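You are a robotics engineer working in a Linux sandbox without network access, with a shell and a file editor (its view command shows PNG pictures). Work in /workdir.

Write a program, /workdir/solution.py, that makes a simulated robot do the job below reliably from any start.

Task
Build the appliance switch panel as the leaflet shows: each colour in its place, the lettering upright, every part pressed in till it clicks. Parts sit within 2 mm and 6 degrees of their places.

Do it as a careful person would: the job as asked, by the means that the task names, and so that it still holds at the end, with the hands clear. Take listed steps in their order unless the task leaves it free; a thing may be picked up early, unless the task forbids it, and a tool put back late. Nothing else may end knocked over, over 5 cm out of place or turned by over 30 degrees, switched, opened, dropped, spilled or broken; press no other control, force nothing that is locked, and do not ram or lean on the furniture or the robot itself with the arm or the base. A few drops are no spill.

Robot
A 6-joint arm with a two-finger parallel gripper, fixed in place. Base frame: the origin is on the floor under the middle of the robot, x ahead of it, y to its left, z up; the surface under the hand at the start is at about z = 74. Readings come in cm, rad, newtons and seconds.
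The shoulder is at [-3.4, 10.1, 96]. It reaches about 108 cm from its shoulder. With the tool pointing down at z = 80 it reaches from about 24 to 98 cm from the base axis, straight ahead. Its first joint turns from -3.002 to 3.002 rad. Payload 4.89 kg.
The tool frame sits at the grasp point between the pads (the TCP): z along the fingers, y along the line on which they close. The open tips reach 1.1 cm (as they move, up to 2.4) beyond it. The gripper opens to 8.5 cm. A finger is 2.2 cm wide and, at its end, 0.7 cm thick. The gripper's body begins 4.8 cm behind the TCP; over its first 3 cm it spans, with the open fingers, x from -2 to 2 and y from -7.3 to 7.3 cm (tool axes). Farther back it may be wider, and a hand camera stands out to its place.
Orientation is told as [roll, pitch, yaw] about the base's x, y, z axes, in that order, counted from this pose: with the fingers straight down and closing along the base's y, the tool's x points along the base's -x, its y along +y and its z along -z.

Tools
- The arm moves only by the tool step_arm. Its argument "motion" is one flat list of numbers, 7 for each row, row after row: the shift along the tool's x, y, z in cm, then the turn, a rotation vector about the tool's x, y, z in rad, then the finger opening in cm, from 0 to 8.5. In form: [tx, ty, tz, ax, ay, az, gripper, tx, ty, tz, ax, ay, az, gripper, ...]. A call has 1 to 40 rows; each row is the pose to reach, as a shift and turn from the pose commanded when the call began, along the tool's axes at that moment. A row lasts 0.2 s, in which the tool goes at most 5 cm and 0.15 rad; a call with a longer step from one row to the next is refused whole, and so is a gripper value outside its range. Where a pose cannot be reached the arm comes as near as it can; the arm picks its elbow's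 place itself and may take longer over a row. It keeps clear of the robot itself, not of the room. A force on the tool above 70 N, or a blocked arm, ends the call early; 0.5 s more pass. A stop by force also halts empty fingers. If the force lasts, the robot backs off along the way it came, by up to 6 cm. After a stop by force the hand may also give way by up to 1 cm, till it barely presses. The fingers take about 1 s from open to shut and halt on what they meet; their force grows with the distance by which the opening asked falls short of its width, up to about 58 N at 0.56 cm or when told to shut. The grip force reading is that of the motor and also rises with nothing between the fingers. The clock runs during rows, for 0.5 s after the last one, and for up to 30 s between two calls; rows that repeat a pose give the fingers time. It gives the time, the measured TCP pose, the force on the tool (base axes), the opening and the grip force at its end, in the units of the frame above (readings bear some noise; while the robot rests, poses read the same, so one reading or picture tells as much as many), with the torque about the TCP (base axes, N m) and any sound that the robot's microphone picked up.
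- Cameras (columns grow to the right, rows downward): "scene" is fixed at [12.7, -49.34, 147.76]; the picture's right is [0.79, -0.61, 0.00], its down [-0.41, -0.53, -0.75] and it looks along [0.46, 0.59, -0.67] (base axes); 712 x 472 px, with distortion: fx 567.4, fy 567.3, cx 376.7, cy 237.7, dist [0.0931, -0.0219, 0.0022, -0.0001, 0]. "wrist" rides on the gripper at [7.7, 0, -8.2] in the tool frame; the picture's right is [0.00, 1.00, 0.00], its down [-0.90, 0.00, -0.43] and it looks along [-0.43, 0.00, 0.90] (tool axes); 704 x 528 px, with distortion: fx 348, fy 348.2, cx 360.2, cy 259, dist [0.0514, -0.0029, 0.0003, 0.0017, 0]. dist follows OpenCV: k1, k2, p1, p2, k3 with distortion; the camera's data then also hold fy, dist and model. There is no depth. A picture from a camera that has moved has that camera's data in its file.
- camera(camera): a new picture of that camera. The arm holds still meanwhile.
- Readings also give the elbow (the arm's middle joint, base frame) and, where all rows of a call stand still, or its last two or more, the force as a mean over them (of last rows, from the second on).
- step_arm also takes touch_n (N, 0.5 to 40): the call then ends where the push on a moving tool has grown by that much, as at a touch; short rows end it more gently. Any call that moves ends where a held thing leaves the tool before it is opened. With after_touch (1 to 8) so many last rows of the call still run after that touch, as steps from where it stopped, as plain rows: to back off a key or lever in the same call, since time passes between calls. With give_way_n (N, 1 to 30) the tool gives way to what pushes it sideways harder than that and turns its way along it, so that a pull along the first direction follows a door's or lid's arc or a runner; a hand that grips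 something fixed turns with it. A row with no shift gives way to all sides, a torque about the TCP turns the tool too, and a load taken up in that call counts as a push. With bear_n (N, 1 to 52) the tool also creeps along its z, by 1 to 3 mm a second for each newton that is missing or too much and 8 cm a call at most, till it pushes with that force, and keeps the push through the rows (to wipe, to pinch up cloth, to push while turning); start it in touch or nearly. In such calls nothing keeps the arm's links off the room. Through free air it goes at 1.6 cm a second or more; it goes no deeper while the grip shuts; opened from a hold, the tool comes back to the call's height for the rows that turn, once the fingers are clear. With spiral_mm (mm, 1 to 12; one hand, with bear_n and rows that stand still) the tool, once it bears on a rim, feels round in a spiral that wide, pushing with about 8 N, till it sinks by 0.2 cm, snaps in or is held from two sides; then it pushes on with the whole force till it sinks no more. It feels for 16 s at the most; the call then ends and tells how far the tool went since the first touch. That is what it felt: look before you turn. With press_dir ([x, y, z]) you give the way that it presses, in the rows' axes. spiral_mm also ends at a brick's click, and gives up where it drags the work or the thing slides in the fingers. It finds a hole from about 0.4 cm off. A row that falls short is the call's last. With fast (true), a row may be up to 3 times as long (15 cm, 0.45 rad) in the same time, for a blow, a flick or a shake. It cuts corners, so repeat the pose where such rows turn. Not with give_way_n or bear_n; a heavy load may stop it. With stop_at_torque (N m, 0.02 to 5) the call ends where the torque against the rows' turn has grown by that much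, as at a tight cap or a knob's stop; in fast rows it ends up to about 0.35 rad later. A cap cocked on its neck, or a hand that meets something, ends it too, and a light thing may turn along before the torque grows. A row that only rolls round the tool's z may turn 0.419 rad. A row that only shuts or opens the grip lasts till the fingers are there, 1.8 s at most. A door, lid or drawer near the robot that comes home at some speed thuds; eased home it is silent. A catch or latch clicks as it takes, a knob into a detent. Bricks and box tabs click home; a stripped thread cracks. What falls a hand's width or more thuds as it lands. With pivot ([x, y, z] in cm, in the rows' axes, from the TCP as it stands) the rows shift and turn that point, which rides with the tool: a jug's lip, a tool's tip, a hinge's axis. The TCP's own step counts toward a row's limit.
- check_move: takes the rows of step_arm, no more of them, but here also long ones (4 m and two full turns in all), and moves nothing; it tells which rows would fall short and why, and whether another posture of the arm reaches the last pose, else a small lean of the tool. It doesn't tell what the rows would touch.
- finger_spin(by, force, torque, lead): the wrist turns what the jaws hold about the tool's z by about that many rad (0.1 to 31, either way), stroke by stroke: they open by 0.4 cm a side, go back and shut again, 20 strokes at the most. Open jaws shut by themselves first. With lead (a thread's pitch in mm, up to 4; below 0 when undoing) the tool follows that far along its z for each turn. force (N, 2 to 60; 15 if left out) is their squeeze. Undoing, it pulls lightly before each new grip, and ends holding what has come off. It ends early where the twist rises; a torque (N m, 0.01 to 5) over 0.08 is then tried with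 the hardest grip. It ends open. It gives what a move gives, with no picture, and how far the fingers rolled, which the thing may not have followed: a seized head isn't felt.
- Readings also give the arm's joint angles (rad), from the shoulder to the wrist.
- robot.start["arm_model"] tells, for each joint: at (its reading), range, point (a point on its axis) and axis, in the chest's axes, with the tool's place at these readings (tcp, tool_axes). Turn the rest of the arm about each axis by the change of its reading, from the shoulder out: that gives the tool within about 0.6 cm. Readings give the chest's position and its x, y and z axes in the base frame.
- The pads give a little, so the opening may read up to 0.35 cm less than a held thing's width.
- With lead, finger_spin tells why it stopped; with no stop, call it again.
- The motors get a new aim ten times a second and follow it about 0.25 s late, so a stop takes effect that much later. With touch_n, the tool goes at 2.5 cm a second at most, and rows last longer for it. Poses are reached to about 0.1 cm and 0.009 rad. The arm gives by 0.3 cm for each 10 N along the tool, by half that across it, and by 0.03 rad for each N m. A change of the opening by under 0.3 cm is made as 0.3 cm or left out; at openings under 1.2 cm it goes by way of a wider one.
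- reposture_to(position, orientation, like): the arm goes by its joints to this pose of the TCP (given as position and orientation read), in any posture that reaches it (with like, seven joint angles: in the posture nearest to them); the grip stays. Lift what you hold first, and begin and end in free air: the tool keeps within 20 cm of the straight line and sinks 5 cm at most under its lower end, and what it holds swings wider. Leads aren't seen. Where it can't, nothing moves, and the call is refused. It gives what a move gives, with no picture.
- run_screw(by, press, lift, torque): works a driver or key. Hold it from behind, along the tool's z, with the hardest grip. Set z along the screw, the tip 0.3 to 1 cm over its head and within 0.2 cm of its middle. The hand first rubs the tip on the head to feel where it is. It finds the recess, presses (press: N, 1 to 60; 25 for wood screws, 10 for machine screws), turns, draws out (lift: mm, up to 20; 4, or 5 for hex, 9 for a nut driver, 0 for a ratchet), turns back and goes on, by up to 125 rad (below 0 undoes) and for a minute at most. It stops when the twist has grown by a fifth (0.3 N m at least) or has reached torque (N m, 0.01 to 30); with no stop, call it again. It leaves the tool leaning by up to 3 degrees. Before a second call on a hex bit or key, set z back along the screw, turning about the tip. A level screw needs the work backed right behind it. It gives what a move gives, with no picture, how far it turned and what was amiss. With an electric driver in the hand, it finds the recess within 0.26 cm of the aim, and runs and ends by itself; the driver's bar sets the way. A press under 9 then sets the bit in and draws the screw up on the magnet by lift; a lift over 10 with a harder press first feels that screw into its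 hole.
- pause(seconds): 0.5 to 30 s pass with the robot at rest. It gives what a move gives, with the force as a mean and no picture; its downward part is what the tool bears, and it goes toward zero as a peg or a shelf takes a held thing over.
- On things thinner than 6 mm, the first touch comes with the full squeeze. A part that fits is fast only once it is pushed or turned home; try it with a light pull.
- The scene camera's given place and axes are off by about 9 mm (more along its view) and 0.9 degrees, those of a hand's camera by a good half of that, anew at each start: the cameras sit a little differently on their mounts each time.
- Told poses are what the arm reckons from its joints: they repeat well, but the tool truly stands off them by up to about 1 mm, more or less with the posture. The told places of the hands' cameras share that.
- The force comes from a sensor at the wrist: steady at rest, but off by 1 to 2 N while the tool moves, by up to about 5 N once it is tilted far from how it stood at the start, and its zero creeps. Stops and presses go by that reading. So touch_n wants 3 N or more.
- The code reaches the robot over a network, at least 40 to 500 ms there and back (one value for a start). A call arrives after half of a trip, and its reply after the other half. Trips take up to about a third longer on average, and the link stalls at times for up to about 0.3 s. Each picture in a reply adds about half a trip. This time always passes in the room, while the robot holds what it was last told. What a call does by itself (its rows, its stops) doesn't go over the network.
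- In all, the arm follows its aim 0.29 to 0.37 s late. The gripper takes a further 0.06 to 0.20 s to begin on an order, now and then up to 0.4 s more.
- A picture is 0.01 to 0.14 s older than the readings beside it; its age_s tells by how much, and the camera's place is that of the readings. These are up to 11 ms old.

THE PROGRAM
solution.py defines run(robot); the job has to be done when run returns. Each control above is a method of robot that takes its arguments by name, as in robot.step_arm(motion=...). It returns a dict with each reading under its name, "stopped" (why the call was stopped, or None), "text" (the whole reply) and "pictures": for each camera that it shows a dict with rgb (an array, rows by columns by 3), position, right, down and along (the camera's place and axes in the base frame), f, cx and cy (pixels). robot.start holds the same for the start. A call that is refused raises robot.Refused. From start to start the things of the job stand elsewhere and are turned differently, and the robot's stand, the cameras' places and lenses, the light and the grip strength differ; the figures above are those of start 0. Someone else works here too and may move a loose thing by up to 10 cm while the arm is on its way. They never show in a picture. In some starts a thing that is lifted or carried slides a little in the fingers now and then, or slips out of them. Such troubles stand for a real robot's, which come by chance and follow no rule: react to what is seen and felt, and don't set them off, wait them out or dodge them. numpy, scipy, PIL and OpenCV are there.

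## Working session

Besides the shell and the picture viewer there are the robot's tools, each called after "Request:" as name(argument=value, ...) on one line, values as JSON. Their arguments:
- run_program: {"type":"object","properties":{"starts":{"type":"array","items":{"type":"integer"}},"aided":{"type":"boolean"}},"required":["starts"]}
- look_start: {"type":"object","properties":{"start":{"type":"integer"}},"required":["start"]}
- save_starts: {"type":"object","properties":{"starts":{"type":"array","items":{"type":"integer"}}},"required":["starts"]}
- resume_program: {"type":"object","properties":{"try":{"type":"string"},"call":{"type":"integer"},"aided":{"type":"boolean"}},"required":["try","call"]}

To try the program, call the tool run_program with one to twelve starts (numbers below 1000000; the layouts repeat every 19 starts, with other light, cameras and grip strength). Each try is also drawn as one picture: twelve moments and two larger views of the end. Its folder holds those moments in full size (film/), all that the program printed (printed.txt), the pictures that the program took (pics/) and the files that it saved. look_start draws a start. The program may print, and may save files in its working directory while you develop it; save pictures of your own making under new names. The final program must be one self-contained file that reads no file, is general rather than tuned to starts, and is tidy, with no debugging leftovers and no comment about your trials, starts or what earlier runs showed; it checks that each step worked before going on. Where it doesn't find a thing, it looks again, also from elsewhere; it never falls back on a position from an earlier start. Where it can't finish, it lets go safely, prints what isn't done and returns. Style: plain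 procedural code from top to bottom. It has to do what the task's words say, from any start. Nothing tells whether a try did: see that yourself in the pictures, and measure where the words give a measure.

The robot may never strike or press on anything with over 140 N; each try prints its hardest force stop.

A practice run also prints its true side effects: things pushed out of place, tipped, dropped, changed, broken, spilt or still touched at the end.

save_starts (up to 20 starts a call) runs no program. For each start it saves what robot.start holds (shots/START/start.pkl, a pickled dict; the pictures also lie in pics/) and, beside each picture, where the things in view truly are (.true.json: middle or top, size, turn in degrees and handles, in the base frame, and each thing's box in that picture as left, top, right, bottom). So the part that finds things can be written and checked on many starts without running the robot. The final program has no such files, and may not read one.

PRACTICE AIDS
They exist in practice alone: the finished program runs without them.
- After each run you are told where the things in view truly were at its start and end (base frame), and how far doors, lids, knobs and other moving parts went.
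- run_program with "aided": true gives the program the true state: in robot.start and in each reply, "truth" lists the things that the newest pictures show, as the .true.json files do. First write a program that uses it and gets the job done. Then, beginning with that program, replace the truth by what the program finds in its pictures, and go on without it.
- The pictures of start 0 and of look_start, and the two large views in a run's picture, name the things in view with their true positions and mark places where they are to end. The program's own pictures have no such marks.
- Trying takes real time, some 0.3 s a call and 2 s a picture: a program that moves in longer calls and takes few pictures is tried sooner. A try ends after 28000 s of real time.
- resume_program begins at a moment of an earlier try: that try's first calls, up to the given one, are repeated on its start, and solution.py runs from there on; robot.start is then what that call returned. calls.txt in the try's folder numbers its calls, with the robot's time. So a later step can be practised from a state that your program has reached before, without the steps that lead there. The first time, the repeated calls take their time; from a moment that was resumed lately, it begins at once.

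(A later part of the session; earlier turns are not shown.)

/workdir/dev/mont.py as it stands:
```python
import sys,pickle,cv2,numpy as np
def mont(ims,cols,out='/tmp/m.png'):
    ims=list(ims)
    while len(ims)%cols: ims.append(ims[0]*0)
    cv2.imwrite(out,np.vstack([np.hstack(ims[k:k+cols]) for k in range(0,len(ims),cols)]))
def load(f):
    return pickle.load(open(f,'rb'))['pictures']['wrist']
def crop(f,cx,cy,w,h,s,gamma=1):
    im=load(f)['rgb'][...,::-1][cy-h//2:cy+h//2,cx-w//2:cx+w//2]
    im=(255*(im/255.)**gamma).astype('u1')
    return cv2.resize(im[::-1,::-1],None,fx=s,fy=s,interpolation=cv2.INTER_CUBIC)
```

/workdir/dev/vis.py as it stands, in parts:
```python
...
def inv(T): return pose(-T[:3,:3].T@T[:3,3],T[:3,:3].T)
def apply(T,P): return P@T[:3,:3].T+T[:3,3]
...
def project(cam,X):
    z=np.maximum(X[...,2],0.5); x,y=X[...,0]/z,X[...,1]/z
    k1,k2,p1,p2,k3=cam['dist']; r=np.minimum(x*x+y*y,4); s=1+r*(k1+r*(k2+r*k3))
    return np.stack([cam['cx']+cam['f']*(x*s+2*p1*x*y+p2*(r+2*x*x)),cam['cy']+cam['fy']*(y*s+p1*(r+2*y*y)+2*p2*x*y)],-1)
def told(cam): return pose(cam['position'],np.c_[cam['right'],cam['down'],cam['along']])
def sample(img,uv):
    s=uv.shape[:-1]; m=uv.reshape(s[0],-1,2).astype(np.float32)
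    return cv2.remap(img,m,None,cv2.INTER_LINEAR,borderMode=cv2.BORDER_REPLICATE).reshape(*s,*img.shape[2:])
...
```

```bash
cd /workdir; sed -E "s/'stops so far': '[^']*'//g; s/\['stops so far[^]]*\]//; s/\{\}//" runs/005_start0/printed.txt | cut -c1-170 | sed -E 's/\[-?0\.00[0-9]?, -?0\.0[0-9]*, -?[0-9.]+\]|\[-?0\.0, -?0\.0[0-9]*, -?[0-9.]+\]//' | head -150
```

```text
  err [ 0.01 -0.01 -0.01] [ 0.     0.002 -0.002]
grip [59.38, 26.54, 77.35]  F [0.6, -0.2, 0.0] w 2.43 58.2  {'mean force': [0.4, -0.01, -0.07]} 
lift [59.36, 26.53, 83.39]  F [0.0, -0.2, -0.5] w 2.43 57.5   
  err [-0.08 -0.01  0.02] [0.    0.002 0.   ]
  grommet 0.90 dz=0.86 [60.38, 13.51, 78.92]  F [-0.2, 0.3, -0.1] w 2.43 57.7   
  grommet 0.75 dz=0.75 [60.39, 13.52, 78.81]  F [-0.2, 0.4, 0.2] w 2.43 57.5   
  grommet 0.60 dz=0.56 [60.38, 13.51, 78.62]  F [-0.1, -0.4, 0.4] w 2.43 58.1   
  grommet 0.45 dz=0.48 [60.39, 13.53, 78.54]  F [0.1, 0.1, 0.4] w 2.43 57.7   
  grommet 0.30 dz=0.27 [60.39, 13.51, 78.33]  F [0.7, -0.5, 0.4] w 2.43 57.3   
  grommet 0.15 dz=0.14 [60.4, 13.49, 78.2]  F [0.8, -0.2, 0.1] w 2.43 56.4   
  grommet 0.00 dz=0.09 [60.41, 13.49, 78.15]  F [0.2, -0.2, 2.6] w 2.43 57.5   
  grommet -0.15 dz=0.10 [60.42, 13.5, 78.16]  F [-0.5, 0.0, 5.2] w 2.43 57.9   
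  grommet -0.30 dz=0.09 [60.46, 13.51, 78.15]  F [-1.3, 0.3, 9.8] w 2.43 57.8   
  grommet -0.45 dz=0.09 [60.46, 13.52, 78.15]  F [-0.7, -1.5, 11.7] w 2.43 57.7   
  grommet -0.60 dz=0.08 [60.45, 13.5, 78.14]  F [-0.6, 0.1, 16.6] w 2.43 57.6   
  grommet -0.75 dz=0.08 [60.47, 13.51, 78.14]  F [-2.1, -1.5, 19.0] w 2.43 58.0   
  grommet -0.90 dz=-0.03 [60.44, 13.47, 78.03]  F [-3.4, -0.1, 23.0] w 2.43 57.4  {'heard': 'snap'} 
  grommet -1.05 dz=-0.03 [60.44, 13.47, 78.03]  F [-4.1, -2.3, 24.0] w 2.43 57.6   
  grommet -1.20 dz=-0.03 [60.44, 13.47, 78.03]  F [-5.5, -1.8, 29.3] w 2.43 57.3   
  grommet -1.35 dz=-0.03 [60.44, 13.48, 78.03]  F [-6.4, -2.0, 31.6] w 2.43 57.8   
  err [-0.02  0.04  0.  ] [0.0026 0.0011 0.002 ]
grip [54.49, 29.42, 76.99]  F [0.4, -0.3, 0.0] w 1.22 57.2  {'mean force': [0.2, -0.21, -0.05]} 
lift [54.45, 29.41, 83.01]  F [0.1, 0.1, -0.8] w 1.22 57.6   
  err [-0.06 -0.01  0.02] [-0.002   0.002   0.0022]
  block 0.45 dz=0.41 [65.37, 8.32, 78.91]  F [0.0, -0.1, -0.4] w 1.22 57.8   
  block 0.30 dz=0.31 [65.41, 8.34, 78.81]  F [0.7, 0.0, -0.1] w 1.22 57.3   
  block 0.15 dz=0.10 [65.41, 8.33, 78.6]  F [0.6, 0.2, 0.6] w 1.22 58.3   
  block 0.00 dz=0.10 [65.41, 8.33, 78.6]  F [-0.2, 0.1, 2.8] w 1.22 57.7   
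  block -0.15 dz=0.09 [65.43, 8.33, 78.59]  F [-0.8, 0.0, 7.3] w 1.22 57.7   
  block -0.30 dz=0.07 [65.46, 8.33, 78.57]  F [-1.1, 0.5, 9.5] w 1.22 58.0   
  block -0.45 dz=0.06 [65.44, 8.31, 78.56]  F [0.5, 0.5, 11.1] w 1.22 57.8   
  block -0.60 dz=0.00 [65.45, 8.33, 78.5]  F [-3.3, 1.1, 15.1] w 1.22 57.9  {'heard': 'snap'} 
  block -0.75 dz=0.00 [65.45, 8.33, 78.5]  F [-1.7, 2.9, 16.6] w 1.22 57.7   
  block -0.90 dz=0.00 [65.44, 8.33, 78.5]  F [-3.4, 2.7, 21.5] w 1.22 57.6   
  block -1.05 dz=0.00 [65.44, 8.33, 78.5]  F [-3.8, 2.9, 24.0] w 1.22 57.8   
  block -1.20 dz=0.00 [65.44, 8.33, 78.5]  F [-5.1, 2.9, 28.6] w 1.22 57.8   
  block -1.35 dz=0.00 [65.44, 8.33, 78.5]  F [-5.7, 3.3, 30.8] w 1.22 57.7   
  block -1.50 dz=-0.01 [65.44, 8.33, 78.49]  F [-7.2, 3.0, 35.6] w 1.22 57.7   
  err [-0.05  0.   -0.03] [0.     0.     0.0032]
grip [61.35, 41.08, 77.76]  F [-1.2, -0.4, 1.6] w 3.53 57.6  {'mean force': [-0.15, 0.02, 0.32]} 
lift [61.38, 41.05, 83.74]  F [0.1, 0.1, -1.4] w 3.53 57.8   
  err [-0.06 -0.01  0.02] [0.002  0.     0.0012]
  frame 0.90 dz=0.88 [62.41, 11.1, 82.14]  F [-0.2, 0.1, -0.9] w 3.53 58.0   
  frame 0.75 dz=0.76 [62.41, 11.09, 82.02]  F [-0.1, 0.0, -0.9] w 3.53 57.2   
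  frame 0.60 dz=0.60 [62.38, 11.1, 81.86]  F [0.0, 0.4, -0.9] w 3.53 58.2   
  frame 0.45 dz=0.45 [62.39, 11.1, 81.71]  F [-0.3, 0.3, -0.4] w 3.53 58.0   
  frame 0.30 dz=0.28 [62.41, 11.11, 81.54]  F [0.2, 0.0, -0.8] w 3.53 58.2   
  frame 0.15 dz=0.16 [62.4, 11.09, 81.42]  F [-0.1, 0.3, -1.0] w 3.53 58.3   
  frame 0.00 dz=0.11 [62.41, 11.09, 81.37]  F [0.1, 0.1, 1.3] w 3.53 58.1   
  frame -0.15 dz=0.09 [62.43, 11.1, 81.35]  F [-0.6, 0.0, 4.6] w 3.53 58.0   
  frame -0.30 dz=0.09 [62.45, 11.1, 81.35]  F [-1.3, -0.1, 9.0] w 3.53 58.0   
  frame -0.45 dz=0.09 [62.47, 11.11, 81.35]  F [0.2, -1.3, 11.7] w 3.53 57.7   
  frame -0.60 dz=0.08 [62.46, 11.11, 81.34]  F [-3.2, 0.2, 17.1] w 3.53 57.9   
  frame -0.75 dz=0.08 [62.46, 11.1, 81.34]  F [-0.1, 0.7, 18.6] w 3.53 57.8   
  frame -0.90 dz=0.08 [62.46, 11.11, 81.34]  F [-3.1, -0.9, 23.4] w 3.53 57.8   
  frame -1.05 dz=0.07 [62.46, 11.11, 81.33]  F [-2.7, 0.7, 25.2] w 3.53 58.1   
  frame -1.20 dz=0.04 [62.45, 11.1, 81.3]  F [-3.2, 0.9, 27.2] w 3.53 57.5   
  frame -1.35 dz=-0.21 [62.46, 11.08, 81.05]  F [-3.6, 0.9, 27.3] w 3.53 58.4   
OFF time: 110.3
position: [50.5, 6.66, 78.21]
orientation: [0.002, -0.527, 1.8]
wrist_force: [-0.7, -1.4, -2.6]
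torque: [0.36, -0.07, -0.01]
width: 5.62
gripper_force: 0.0
joint angles: [-0.394, 0.372, 0.0, 2.211, 2.255, 1.15, -2.265]
elbow: [20.5, -5.29, 135.61]
joints allow a turn about the tool's z of: [5.236, -0.698]
chest position: 
chest axes: [[1.0, 0.0, 0.0], [0.0, 1.0, 0.0], ]
stops so far: 1, the hardest at 144 N
stopped in row 3: the force on the tool passed its limit at 144 N (the readings are from after the stop); the commanded pose is now the measured one
  err [ 0.14 -0.8   1.41] [ 0.0029  0.0025 -0.0004]
grip [50.53, 6.64, 78.26] [0.002, -0.527, 1.8] F [-1.3, -1.4, -0.7] w 3.0 57.7  {'mean force': [-1.08, -1.24, -1.78], } 
down [40.03, 31.46, 77.89] [0.004, 1.002, 1.572] F [-0.8, 2.6, 3.7] w 3.0 58.0 stopped in row 3: the force on the tool changed by as much as was asked; the commanded pose
  err [-0.02 -0.02 -0.03] [-0.001  -0.002   0.0002]
grip [39.98, 29.98, 78.66]  F [0.0, 0.2, 0.4] w 3.0 58.2  {'mean force': [-0.18, 0.28, 0.39], } 
lift [40.02, 30.03, 84.71]  F [0.0, 0.3, -0.8] w 3.0 57.4   
  err [0.06 0.11 0.02] [-0.      0.003   0.0058]
  hob 2.00 dz=2.00 [65.61, 12.48, 84.17]  F [-0.3, 0.2, -0.1] w 3.0 58.0   
  hob 1.75 dz=2.00 [65.61, 12.48, 84.17]  F [0.0, -0.1, 3.2] w 3.0 57.2   
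  hob 1.50 dz=1.98 [65.64, 12.48, 84.15]  F [-2.0, -0.4, 13.2] w 3.0 57.5   
  hob 1.25 dz=1.97 [65.66, 12.51, 84.14]  F [-0.8, -1.1, 14.2] w 3.0 57.4   
  hob 1.00 dz=1.96 [65.66, 12.5, 84.13]  F [-1.0, -0.4, 19.8] w 3.0 57.9   
  hob 0.75 dz=1.88 [65.68, 12.46, 84.05]  F [-2.1, -1.0, 25.1] w 3.0 57.4   
  hob 0.50 dz=1.85 [65.69, 12.42, 84.02]  F [-6.0, -3.5, 30.8] w 3.0 57.4   
  hob 0.25 dz=1.72 [65.68, 12.24, 83.89]  F [-6.4, -7.0, 33.4] w 3.0 58.1   
OFF time: 146.8
position: [65.68, 12.2, 83.85]
orientation: 
wrist_force: [-7.0, -7.6, 37.5]
torque: [0.17, 0.31, -0.1]
width: 3.0
gripper_force: 58.2
joint angles: [-0.021, 0.485, 0.0, 1.798, 2.283, 1.569, 1.55]
elbow: [25.81, 0.28, 133.6]
joints allow a turn about the tool's z of: [1.396, -4.538]
chest position: [-0.08, -0.04, 95.99]
chest axes: [[1.0, 0.0, 0.001], [0.0, 1.0, 0.0003], ]
stops so far: 1, the hardest at 144 N
  hob 0.00 dz=1.68 [65.68, 12.2, 83.85]  F [-7.0, -7.6, 37.5] w 3.0 58.2   
OFF time: 147.8
position: [65.63, 12.21, 83.78]
orientation: 
wrist_force: [-4.1, -0.8, 3.6]
torque: [-0.08, 0.16, -0.01]
width: 3.0
gripper_force: 57.3
joint angles: [-0.021, 0.483, 0.0, 1.799, 2.279, 1.569, 1.548]
elbow: [25.81, 0.28, 133.6]
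joints allow a turn about the tool's z of: [1.396, -4.538]
chest position: 
chest axes: [[1.0, 0.0001, 0.0001], [-0.0001, 1.0, 0.0], [-0.0001, 0.0, 1.0]]
heard: snap
stops so far: 2, the hardest at 144 N
stopped in row 1: the force on the tool passed its limit at 79 N (the readings are from after the stop); the commanded pose is now the measured one
  hob -0.25 dz=1.61 [65.63, 12.21, 83.78]  F [-4.1, -0.8, 3.6] w 3.0 57.3 stopped in row 1: the force on the tool passed its limit at 79 N (the rea
OFF time: 148.8
position: [65.61, 12.19, 83.76]
orientation: 
wrist_force: [-14.7, -7.6, 51.2]
torque: [0.19, 0.38, 0.03]
width: 3.0
gripper_force: 57.5
joint angles: [-0.023, 0.485, 0.0, 1.801, 2.286, 1.564, 1.546]
elbow: [25.8, 0.21, 133.6]
joints allow a turn about the tool's z of: [1.396, -4.538]
chest position: [-0.12, -0.02, 96.01]
chest axes: [[1.0, 0.0, 0.0014], [0.0, 1.0, 0.0004], [-0.0014, -0.0004, 1.0]]
stops so far: 2, the hardest at 144 N
  hob -0.50 dz=1.59 [65.61, 12.19, 83.76]  F [-14.7, -7.6, 51.2] w 3.0 57.5   
OFF time: 149.8
position: [65.62, 12.22, 83.77]
orientation: 
wrist_force: [-3.8, -0.4, 3.6]
torque: [-0.04, 0.02, 0.02]
width: 3.0
gripper_force: 58.0
joint angles: [-0.023, 0.482, 0.0, 1.803, 2.285, 1.564, 1.546]
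elbow: [25.71, 0.31, 133.7]
joints allow a turn about the tool's z of: [1.396, -4.538]
chest position: 
chest axes: [[1.0, 0.0, 0.0001], [0.0, 1.0, 0.0], [-0.0001, 0.0, 1.0]]
stops so far: 3, the hardest at 144 N
stopped in row 1: the force on the tool passed its limit at 90 N (the readings are from after the stop); the commanded pose is now the measured one
  err [ 0.15 -0.02 -0.13] [-0.0011 -0.0044 -0.0001]
grip [46.95, -16.44, 76.69] [0.003, -0.527, -1.507] F [0.0, 1.2, 5.5] w 4.22 55.6  {'mean force': [-0.09, 1.46, 3.87], } 
down [40.18, 31.55, 77.08] [-0.009, 1.003, 1.564] F [-0.5, 2.3, 4.3] w 4.22 55.3 stopped in row 6: the force on the tool changed by as much as was asked; the commanded po
  err [ 0.01 -0.09  0.03] [-0.004   0.002  -0.0018]
grip [39.99, 29.91, 78.69]  F [0.1, 0.0, 0.6] w 3.0 57.6  {'mean force': [-0.1, -0.02, 0.36], } 
```

View /workdir/runs/005_start0/film.png

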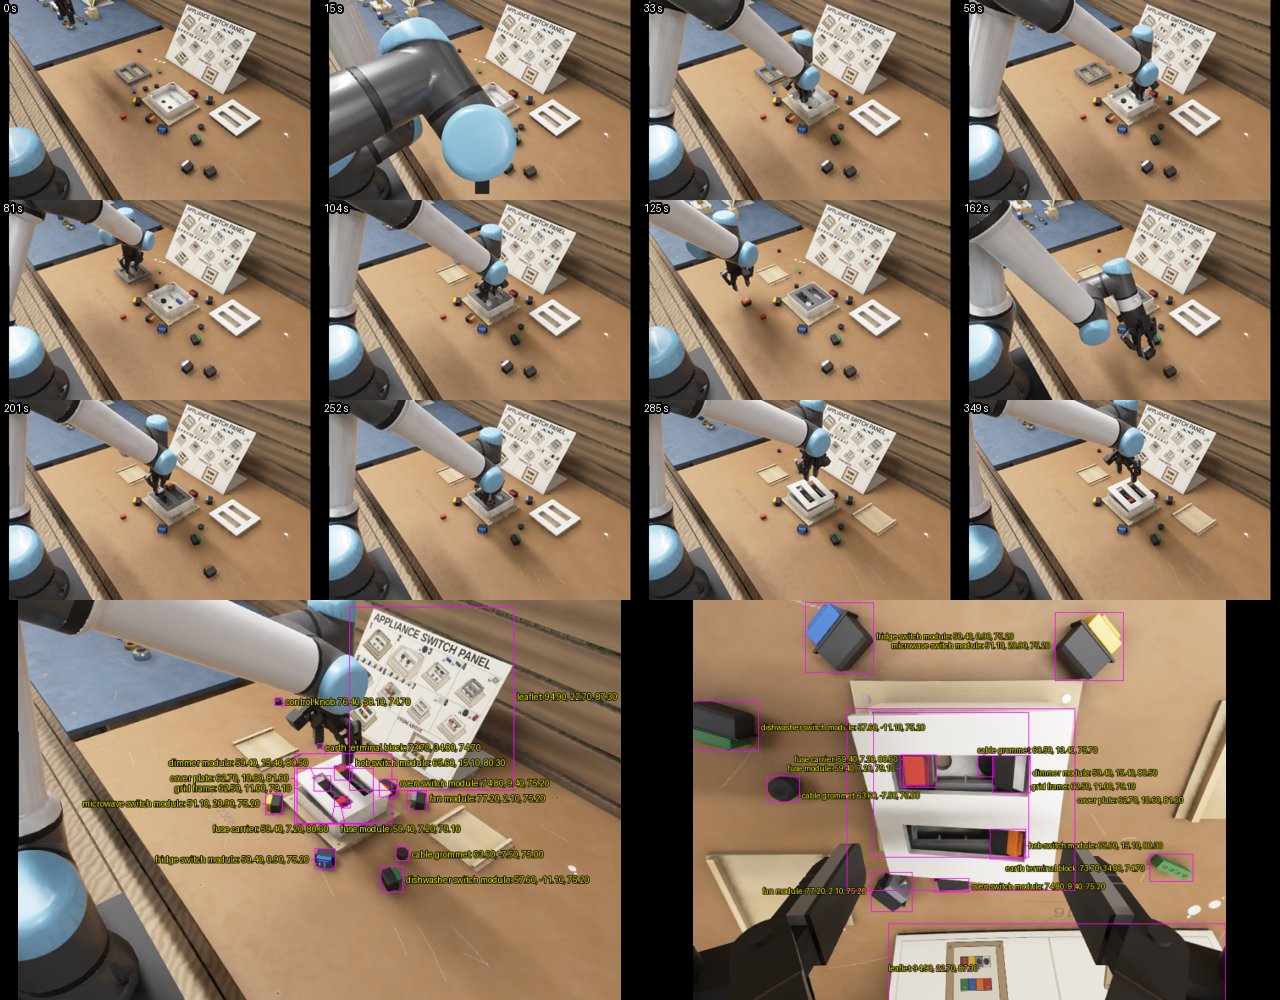

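```bash
cd /workdir; sed -E "s/'stops so far': '[^']*'//g; s/\['stops so far[^]]*\]//; s/\{\}//" runs/005_start0/printed.txt | grep -vE '^(OFF|position|orient|wrist_f|torque|width|gripper_f|joint|elbow|chest|stops so)' | cut -c1-130 | sed -E 's/\[-?0\.00[0-9]?, -?0\.0[0-9]*, -?[0-9.]+\]|\[-?0\.0, -?0\.0[0-9]*, -?[0-9.]+\]//' | sed -n '88,190p' | grep -v carrier
python -c "
import sys; sys.path.insert(0,'dev')
from mont import *
R='runs/005_start0/'
mont([crop(R+n+'.pkl',360,350,400,330,1.1,0.8) for n in ['grommet','block','frame','hob_pre','hob_held','hob_turned','hob_up','hob','dim','fuse','cover','carrier']],4)
mont([pickle.load(open(R+f'hand{i}.pkl','rb'))['pictures']['scene']['rgb'][...,::-1] for i in (0,1)],2,'/tmp/m2.png')
"
```

```text
  dim 2.00 dz=1.93 [59.33, 14.85, 84.1]  F [0.0, -0.1, -0.5] w 3.0 58.0   
  dim 1.75 dz=1.89 [59.32, 14.86, 84.06]  F [-1.0, 0.2, 3.7] w 3.0 57.9   
  dim 1.50 dz=1.89 [59.32, 14.87, 84.06]  F [-1.3, 0.7, 9.2] w 3.0 57.8   
  dim 1.25 dz=1.88 [59.32, 14.87, 84.05]  F [-3.4, 0.8, 14.7] w 3.0 57.6   
  dim 1.00 dz=1.88 [59.33, 14.88, 84.05]  F [-7.1, 0.7, 23.0] w 3.0 57.8   
  dim 0.75 dz=1.86 [59.32, 14.89, 84.03]  F [-5.4, 1.7, 24.3] w 3.0 57.7   
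  dim 0.50 dz=1.79 [59.31, 14.95, 83.96]  F [-7.8, 5.3, 30.2] w 3.0 57.5   
  dim 0.25 dz=1.66 [59.32, 15.08, 83.83]  F [-9.2, 6.9, 35.3] w 3.0 57.6   
  dim 0.00 dz=1.64 [59.32, 15.09, 83.81]  F [-9.6, 8.4, 39.0] w 3.0 58.0   
stopped in row 1: the force on the tool passed its limit at 85 N (the readings are from after the stop); the commanded pose is now
  dim -0.25 dz=1.58 [59.36, 15.15, 83.75]  F [-3.1, 0.2, 3.6] w 3.0 58.0 stopped in row 1: the force on the t
  dim -0.50 dz=1.58 [59.36, 15.14, 83.75]  F [-13.3, 9.1, 52.2] w 3.0 57.7   
stopped in row 1: the force on the tool passed its limit at 85 N (the readings are from after the stop); the commanded pose is now
  err [ 0.15  0.   -0.2 ] [-0.001  -0.0042 -0.0045]
grip [52.25, -22.42, 76.62] [0.005, -0.524, -1.707] F [-0.2, 1.9, 1.9] w 4.22 54.7  {'mean force': [-0.06, 1.81, 2.26], } 
down [40.18, 31.51, 77.13] [-0.005, 1.002, 1.569] F [-0.9, 2.0, 3.1] w 4.22 54.6 stopped in row 6: the force on the tool changed b
  err [-0.02 -0.02 -0.05] [-0.002  -0.004  -0.0038]
grip [39.98, 29.98, 78.63]  F [0.1, 0.2, -0.3] w 3.0 57.7  {'mean force': [-0.07, 0.08, -0.26], } 
lift [39.98, 29.98, 84.64]  F [-0.3, 0.1, -0.8] w 3.0 57.8   
  err [-0.14 -0.04  0.06] [-0.004  -0.002   0.0018]
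  fuse 2.00 dz=1.99 [59.2, 7.31, 84.16]  F [-0.1, -0.1, -0.7] w 3.0 57.4   
  fuse 1.75 dz=1.86 [59.2, 7.37, 84.03]  F [0.1, 1.7, 1.5] w 3.0 57.4   
  fuse 1.50 dz=1.68 [59.29, 7.43, 83.85]  F [-0.7, 4.0, 4.3] w 3.0 58.1   
  fuse 1.25 dz=1.42 [59.27, 7.46, 83.59]  F [-0.1, 4.0, 2.0] w 3.0 57.8   
  fuse 1.00 dz=1.24 [59.32, 7.45, 83.41]  F [-0.9, 4.5, 4.8] w 3.0 58.1   
  fuse 0.75 dz=0.91 [59.29, 7.43, 83.08]  F [1.6, 4.8, 2.8] w 3.0 57.8   
  fuse 0.50 dz=0.67 [59.29, 7.44, 82.84]  F [-0.9, 4.9, 4.3] w 3.0 57.8   
  fuse 0.25 dz=0.61 [59.32, 7.47, 82.78]  F [-0.6, 3.0, 7.7] w 3.0 57.7   
  fuse 0.00 dz=0.48 [59.33, 7.45, 82.65]  F [-2.4, 4.2, 11.7] w 3.0 57.7   
  fuse -0.25 dz=0.12 [59.3, 7.46, 82.29]  F [0.5, 4.8, 8.6] w 3.0 57.2  {'heard': 'snap', } 
  fuse -0.50 dz=0.06 [59.33, 7.46, 82.23]  F [-2.9, 5.1, 13.6] w 3.0 57.7   
  fuse -0.75 dz=0.06 [59.32, 7.47, 82.23]  F [-0.8, 5.9, 19.1] w 3.0 57.4   
  fuse -1.00 dz=0.04 [59.33, 7.47, 82.21]  F [-1.6, 6.0, 23.7] w 3.0 57.3   
  fuse -1.25 dz=0.04 [59.32, 7.47, 82.21]  F [-3.6, 6.5, 31.3] w 3.0 57.7   
  fuse -1.50 dz=0.03 [59.32, 7.47, 82.2]  F [-4.6, 6.4, 36.4] w 3.0 57.7   
stopped in row 1: the force on the tool passed its limit at 78 N (the readings are from after the stop); the commanded pose is now
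  fuse -1.75 dz=-0.17 [59.34, 7.43, 82.0]  F [-5.8, -0.1, 3.9] w 3.0 57.5 stopped in row 1: the force on the
  err [ 0.19  0.04 -0.13] [0.002  0.005  0.0012]
grip [78.66, -11.82, 77.76]  F [-0.3, 0.2, 0.0] w 3.04 58.0  {'mean force': [-0.16, 0.04, 0.03], } 
lift [78.65, -11.82, 83.76]  F [-0.3, 0.0, -2.2] w 3.04 57.6   
  err [0.12 0.04 0.2 ] [0.01   0.003  0.0032]
  cover 0.90 dz=1.24 [62.56, 11.15, 84.51]  F [-2.4, -1.0, 9.9] w 3.04 57.7   
  cover 0.75 dz=1.05 [62.56, 11.12, 84.32]  F [-3.1, -0.9, 10.9] w 3.04 57.3   
  cover 0.60 dz=0.99 [62.56, 11.12, 84.26]  F [-3.5, -0.6, 10.8] w 3.04 58.0   
  cover 0.45 dz=0.82 [62.58, 11.13, 84.09]  F [-3.0, -1.0, 10.8] w 3.04 57.4   
  cover 0.30 dz=0.65 [62.57, 11.15, 83.92]  F [-2.9, -0.8, 10.5] w 3.04 57.4   
  cover 0.15 dz=0.64 [62.58, 11.15, 83.91]  F [-3.9, -0.9, 14.8] w 3.04 57.5   
  cover 0.00 dz=0.64 [62.59, 11.15, 83.91]  F [-4.1, -0.9, 16.7] w 3.04 57.5   
  cover -0.15 dz=0.64 [62.59, 11.15, 83.91]  F [-5.8, -1.0, 21.5] w 3.04 57.6   
 press dz=1.89 [62.65, 11.09, 84.61]  F [-3.7, -1.6, 23.9] w 0.0 42.0   
 press dz=1.88 [62.66, 11.09, 84.6]  F [-4.6, -1.6, 29.0] w 0.0 41.7   
 press dz=1.87 [62.69, 11.07, 84.59]  F [-4.4, -2.3, 33.6] w 0.0 41.5   
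 press dz=1.86 [62.66, 11.09, 84.58]  F [-5.2, -2.7, 37.7] w 0.0 41.9   
 press dz=1.86 [62.69, 11.07, 84.58]  F [-6.7, -2.1, 42.7] w 0.0 41.2   
stopped in row 1: the force on the tool passed its limit at 83 N (the readings are from after the stop); the commanded pose is now
 press dz=1.93 [62.85, 11.03, 84.65]  F [-0.1, -0.8, 5.9] w 0.0 41.8 stopped in row 1: the force on the tool pa
 press dz=1.88 [62.79, 11.15, 84.6]  F [-1.5, -0.1, 52.2] w 0.0 0.1   
  err [0.09 0.01 0.  ] [0.    0.004 0.   ]
grip [65.13, 25.33, 76.84]  F [-0.2, 0.2, -0.1] w 2.05 57.6  {'mean force': [-0.52, 0.09, -0.2], } 
lift [65.09, 25.36, 82.85]  F [-0.1, -0.4, -1.1] w 2.05 57.8   
  err [0.1  0.03 0.89] [0.007 0.    0.002]
  knob 1.05 dz=2.05 [59.49, 14.87, 85.58]  F [-4.9, -1.1, 22.1] w 2.05 56.7   
  knob 0.90 dz=2.02 [59.52, 14.88, 85.55]  F [-2.0, -0.4, 24.2] w 2.09 57.7   
  knob 0.75 dz=2.00 [59.56, 14.9, 85.53]  F [-2.7, -0.2, 26.4] w 2.09 57.9   
  knob 0.60 dz=1.96 [59.59, 14.89, 85.49] [0.01, -0.005, 0.0] F [-3.8, -0.5, 30.4] w 2.09 57.5   
  knob 0.45 dz=1.94 [59.64, 14.86, 85.47] [0.012, -0.005, 0.002] F [-3.0, 1.8, 32.8] w 2.09 57.6   
  knob 0.30 dz=1.64 [59.63, 14.97, 85.17] [0.014, -0.014, -0.001] F [1.6, 2.7, 61.7] w 2.05 58.2  {'heard': 'pop', } 
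  err [-0.01 -0.11 -0.03] [0.0004 0.003  0.0012]
grip [41.57, 16.59, 77.52]  F [-0.7, -0.2, -0.2] w 1.6 57.5  {'mean force': [-0.54, 0.06, -0.26], } 
lift [41.53, 16.57, 83.59]  F [-0.5, -0.3, -1.1] w 1.6 57.5   
  err [ 0.01 -0.04 -0.  ] [-0.002 -0.     0.004]
```

View /tmp/m.png

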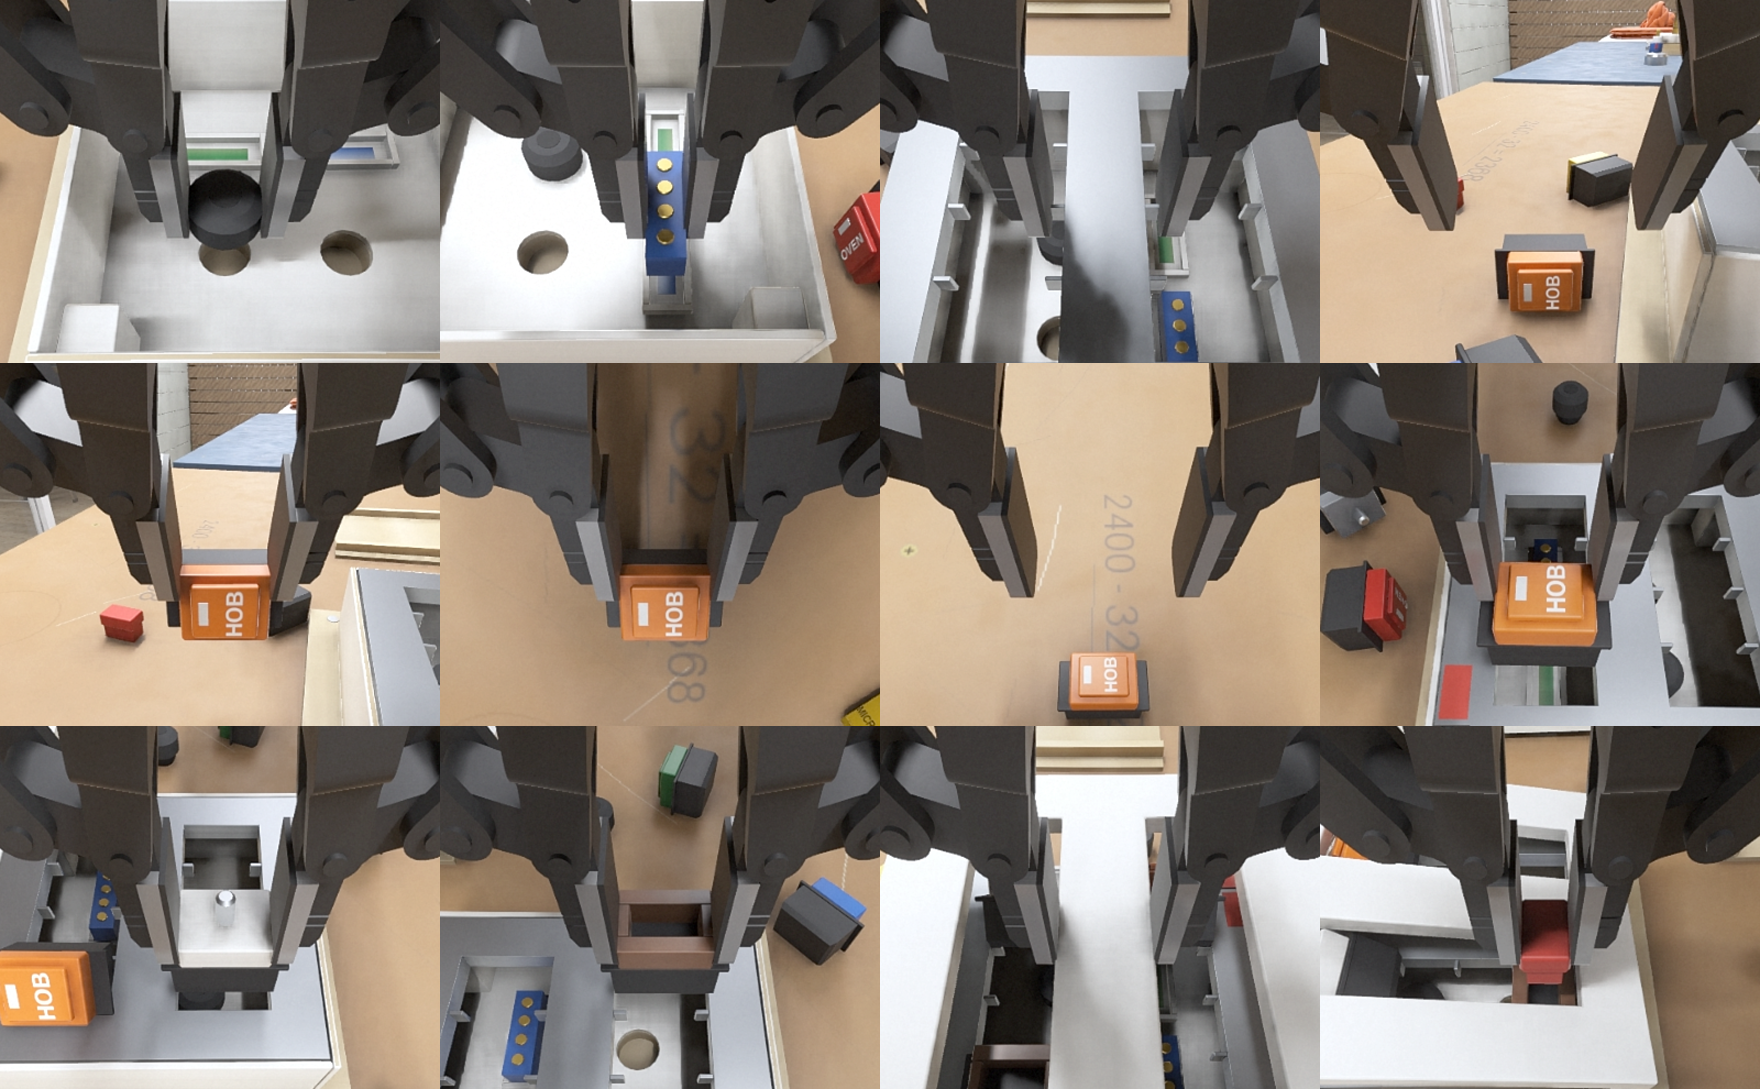

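```bash
cd /workdir; cat > /tmp/lay.py <<'EOF'
import json,pickle,numpy as np,cv2
A=[];T=[]
def proj(c,P):
    d=P-c['position']; X=np.stack([d@c['right'],d@c['down'],d@c['along']],-1)
    x=X[...,0]/X[...,2]; y=X[...,1]/X[...,2]; k=c['dist']; r=x*x+y*y; s=1+k[0]*r+k[1]*r*r
    return (c['cx']+c['f']*x*s).astype('f4'),(c['cy']+c['fy']*y*s).astype('f4')
for i in range(19):
    t=json.load(open(f'shots/{i}/pics/000_scene.true.json'))['things']
    g=[a for a in t if a['name']=='grid frame'][0]['centre']; B=np.array([g[0]+1,g[1]-30])
    P=np.array([a['centre'][:2] for a in t if 'grid' not in a['name'] and 'cover' not in a['name']])
    D=np.linalg.norm(P[:,None]-P,axis=2)+99*np.eye(len(P))
    print(i,B,len(t),'maxr',np.hypot(P[:,0]-6,P[:,1]).max().round(1),'minr',np.hypot(P[:,0]-6,P[:,1]).min().round(1),'min gap',D.min().round(1),(P-B).min(0).round(1),(P-B).max(0).round(1))
    A+=list(P-B)
    if i in(4,5,8,3):
        c=pickle.load(open(f'shots/{i}/start.pkl','rb'))['pictures']['scene']
        u,v=np.meshgrid(B[1]+np.arange(90,-90,-.25),B[0]+np.arange(60,-50,-.25))
        T.append(cv2.remap(c['rgb'][...,::-1].copy(),*proj(c,np.stack([v,u,u*0+74],-1)),cv2.INTER_LINEAR))
for p in A: cv2.circle(T[0],(int((90-p[1])*4),int((60-p[0])*4)),2,(255,0,255),-1)
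cv2.imwrite('/tmp/m.png',np.vstack([np.hstack(T[:2]),np.hstack(T[2:])]))
EOF
python /tmp/lay.py
```

```text
0 [62.5 11. ] 16 maxr 91.3 minr 39.3 min gap 5.6 [-20.9 -34.9] [14.7 47.1]
1 [72.5 16. ] 16 maxr 87.0 minr 49.2 min gap 4.7 [-19.7 -42.8] [17.  17.8]
2 [57.5 11. ] 16 maxr 86.1 minr 35.3 min gap 5.3 [-18.2 -38.3] [18.1 45.6]
3 [72.5 11. ] 16 maxr 95.5 minr 48.4 min gap 5.3 [-21.4 -39.4] [15.  38.7]
4 [67.5 11. ] 16 maxr 88.2 minr 40.6 min gap 6.1 [-24.1 -45.5] [14.5 43. ]
5 [67.5  1. ] 16 maxr 94.6 minr 39.8 min gap 7.8 [-24.  -43.1] [25.8 38.1]
6 [57.5  6. ] 16 maxr 74.1 minr 30.5 min gap 5.6 [-21.6 -43.6] [16.  31.4]
7 [72.5  6. ] 16 maxr 92.9 minr 47.6 min gap 4.1 [-22.  -38.9] [20.4 31.3]
8 [62.5  1. ] 16 maxr 78.7 minr 38.0 min gap 5.5 [-24.1 -41.1] [17.5 43.7]
9 [62.5  6. ] 16 maxr 86.0 minr 32.4 min gap 4.9 [-27.5 -44.6] [16.  45.3]
10 [72.5 -4. ] 16 maxr 83.3 minr 50.8 min gap 6.8 [-16.  -46.3] [16.6 23.5]
11 [67.5 11. ] 16 maxr 88.1 minr 36.3 min gap 6.3 [-27.2 -42.3] [18.1 35.3]
12 [67.5 11. ] 16 maxr 93.3 minr 45.4 min gap 6.3 [-17.  -42.1] [20.  42.2]
13 [57.5 11. ] 16 maxr 81.2 minr 29.1 min gap 6.2 [-22.6 -36.7] [16.5 34.8]
14 [62.5 11. ] 16 maxr 83.3 minr 37.1 min gap 7.1 [-26.8 -41.3] [14.  39.4]
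15 [57.5  6. ] 16 maxr 70.6 minr 30.1 min gap 5.3 [-21.5 -41.5] [17.3 23.6]
16 [67.5 11. ] 16 maxr 88.7 minr 36.8 min gap 5.6 [-25.3 -43.9] [17.5 50.1]
17 [67.5 11. ] 16 maxr 94.5 minr 49.3 min gap 7.7 [-16.7 -38.9] [19.1 42.4]
18 [57.5 11. ] 16 maxr 72.2 minr 32.9 min gap 8.0 [-18.7 -45.1] [16.7 18.5]
```

View /tmp/m.png

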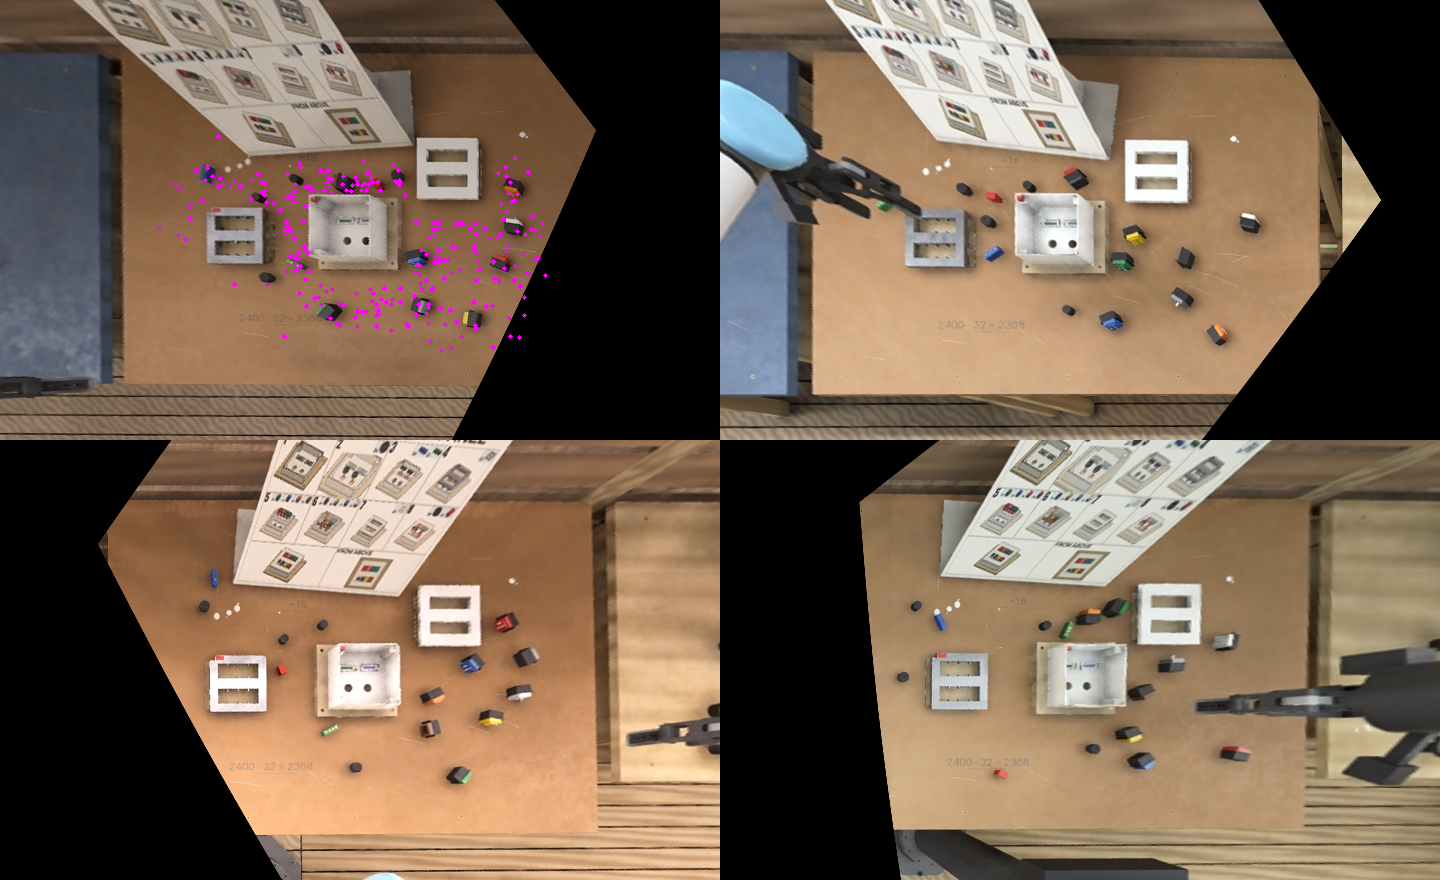

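View /tmp/m2.png

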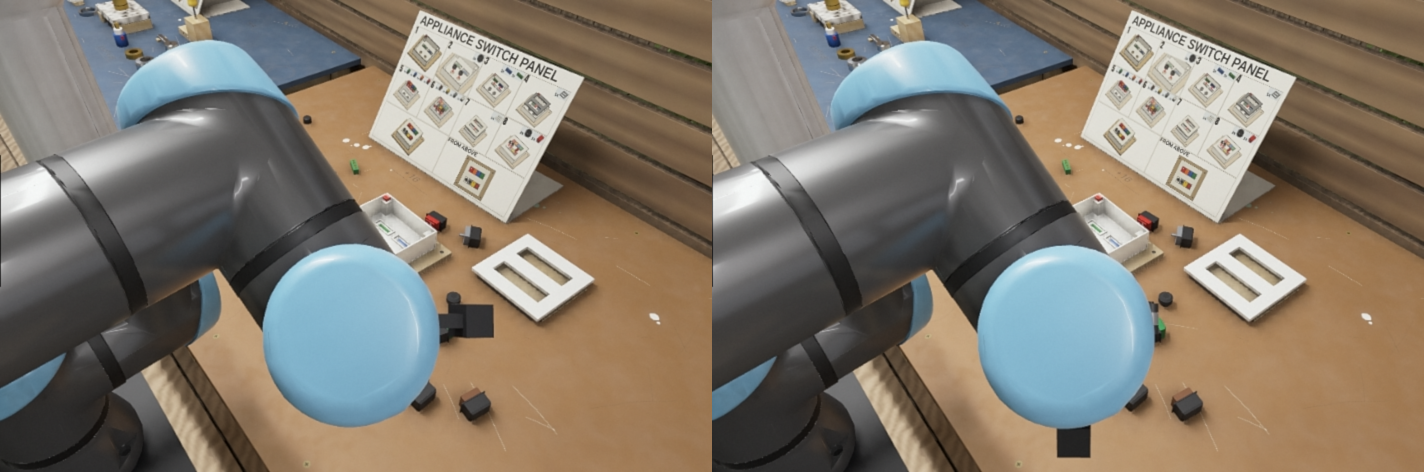

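```bash
cd /workdir; cat > /tmp/h.py <<'EOF'
import sys; sys.path.insert(0,'dev')
from vis import *; from mont import *
T=[]
for i in (8,3,17,12):
    s=pickle.load(open(f'shots/{i}/start.pkl','rb')); c=s['pictures']['scene']; p=np.array(s['position'])
    u,v=np.meshgrid(np.arange(-16,16,.075),np.arange(34,-4,-.075))
    uv=project(c,apply(inv(told(c)),p+np.stack([-u,u*0,v],-1)))
    im=sample(c['rgb'][...,::-1].copy(),uv); im=(255*(im/255.)**.6).astype('u1')
    for x in range(-15,16,5): cv2.line(im,(int((x+16)/.075),0),(int((x+16)/.075),999),(0,255,0),1)
    for z in range(0,34,5): cv2.line(im,(0,int((34-z)/.075)),(999,int((34-z)/.075)),(0,255,0),1)
    T.append(im); print(c['position']-p)
mont(T,4)
EOF
python /tmp/h.py
```

```text
[-3.64 70.39 41.39]
[  5.42 -85.44  38.97]
[-29.38  70.34  43.02]
[  1.69 111.91  46.79]
```

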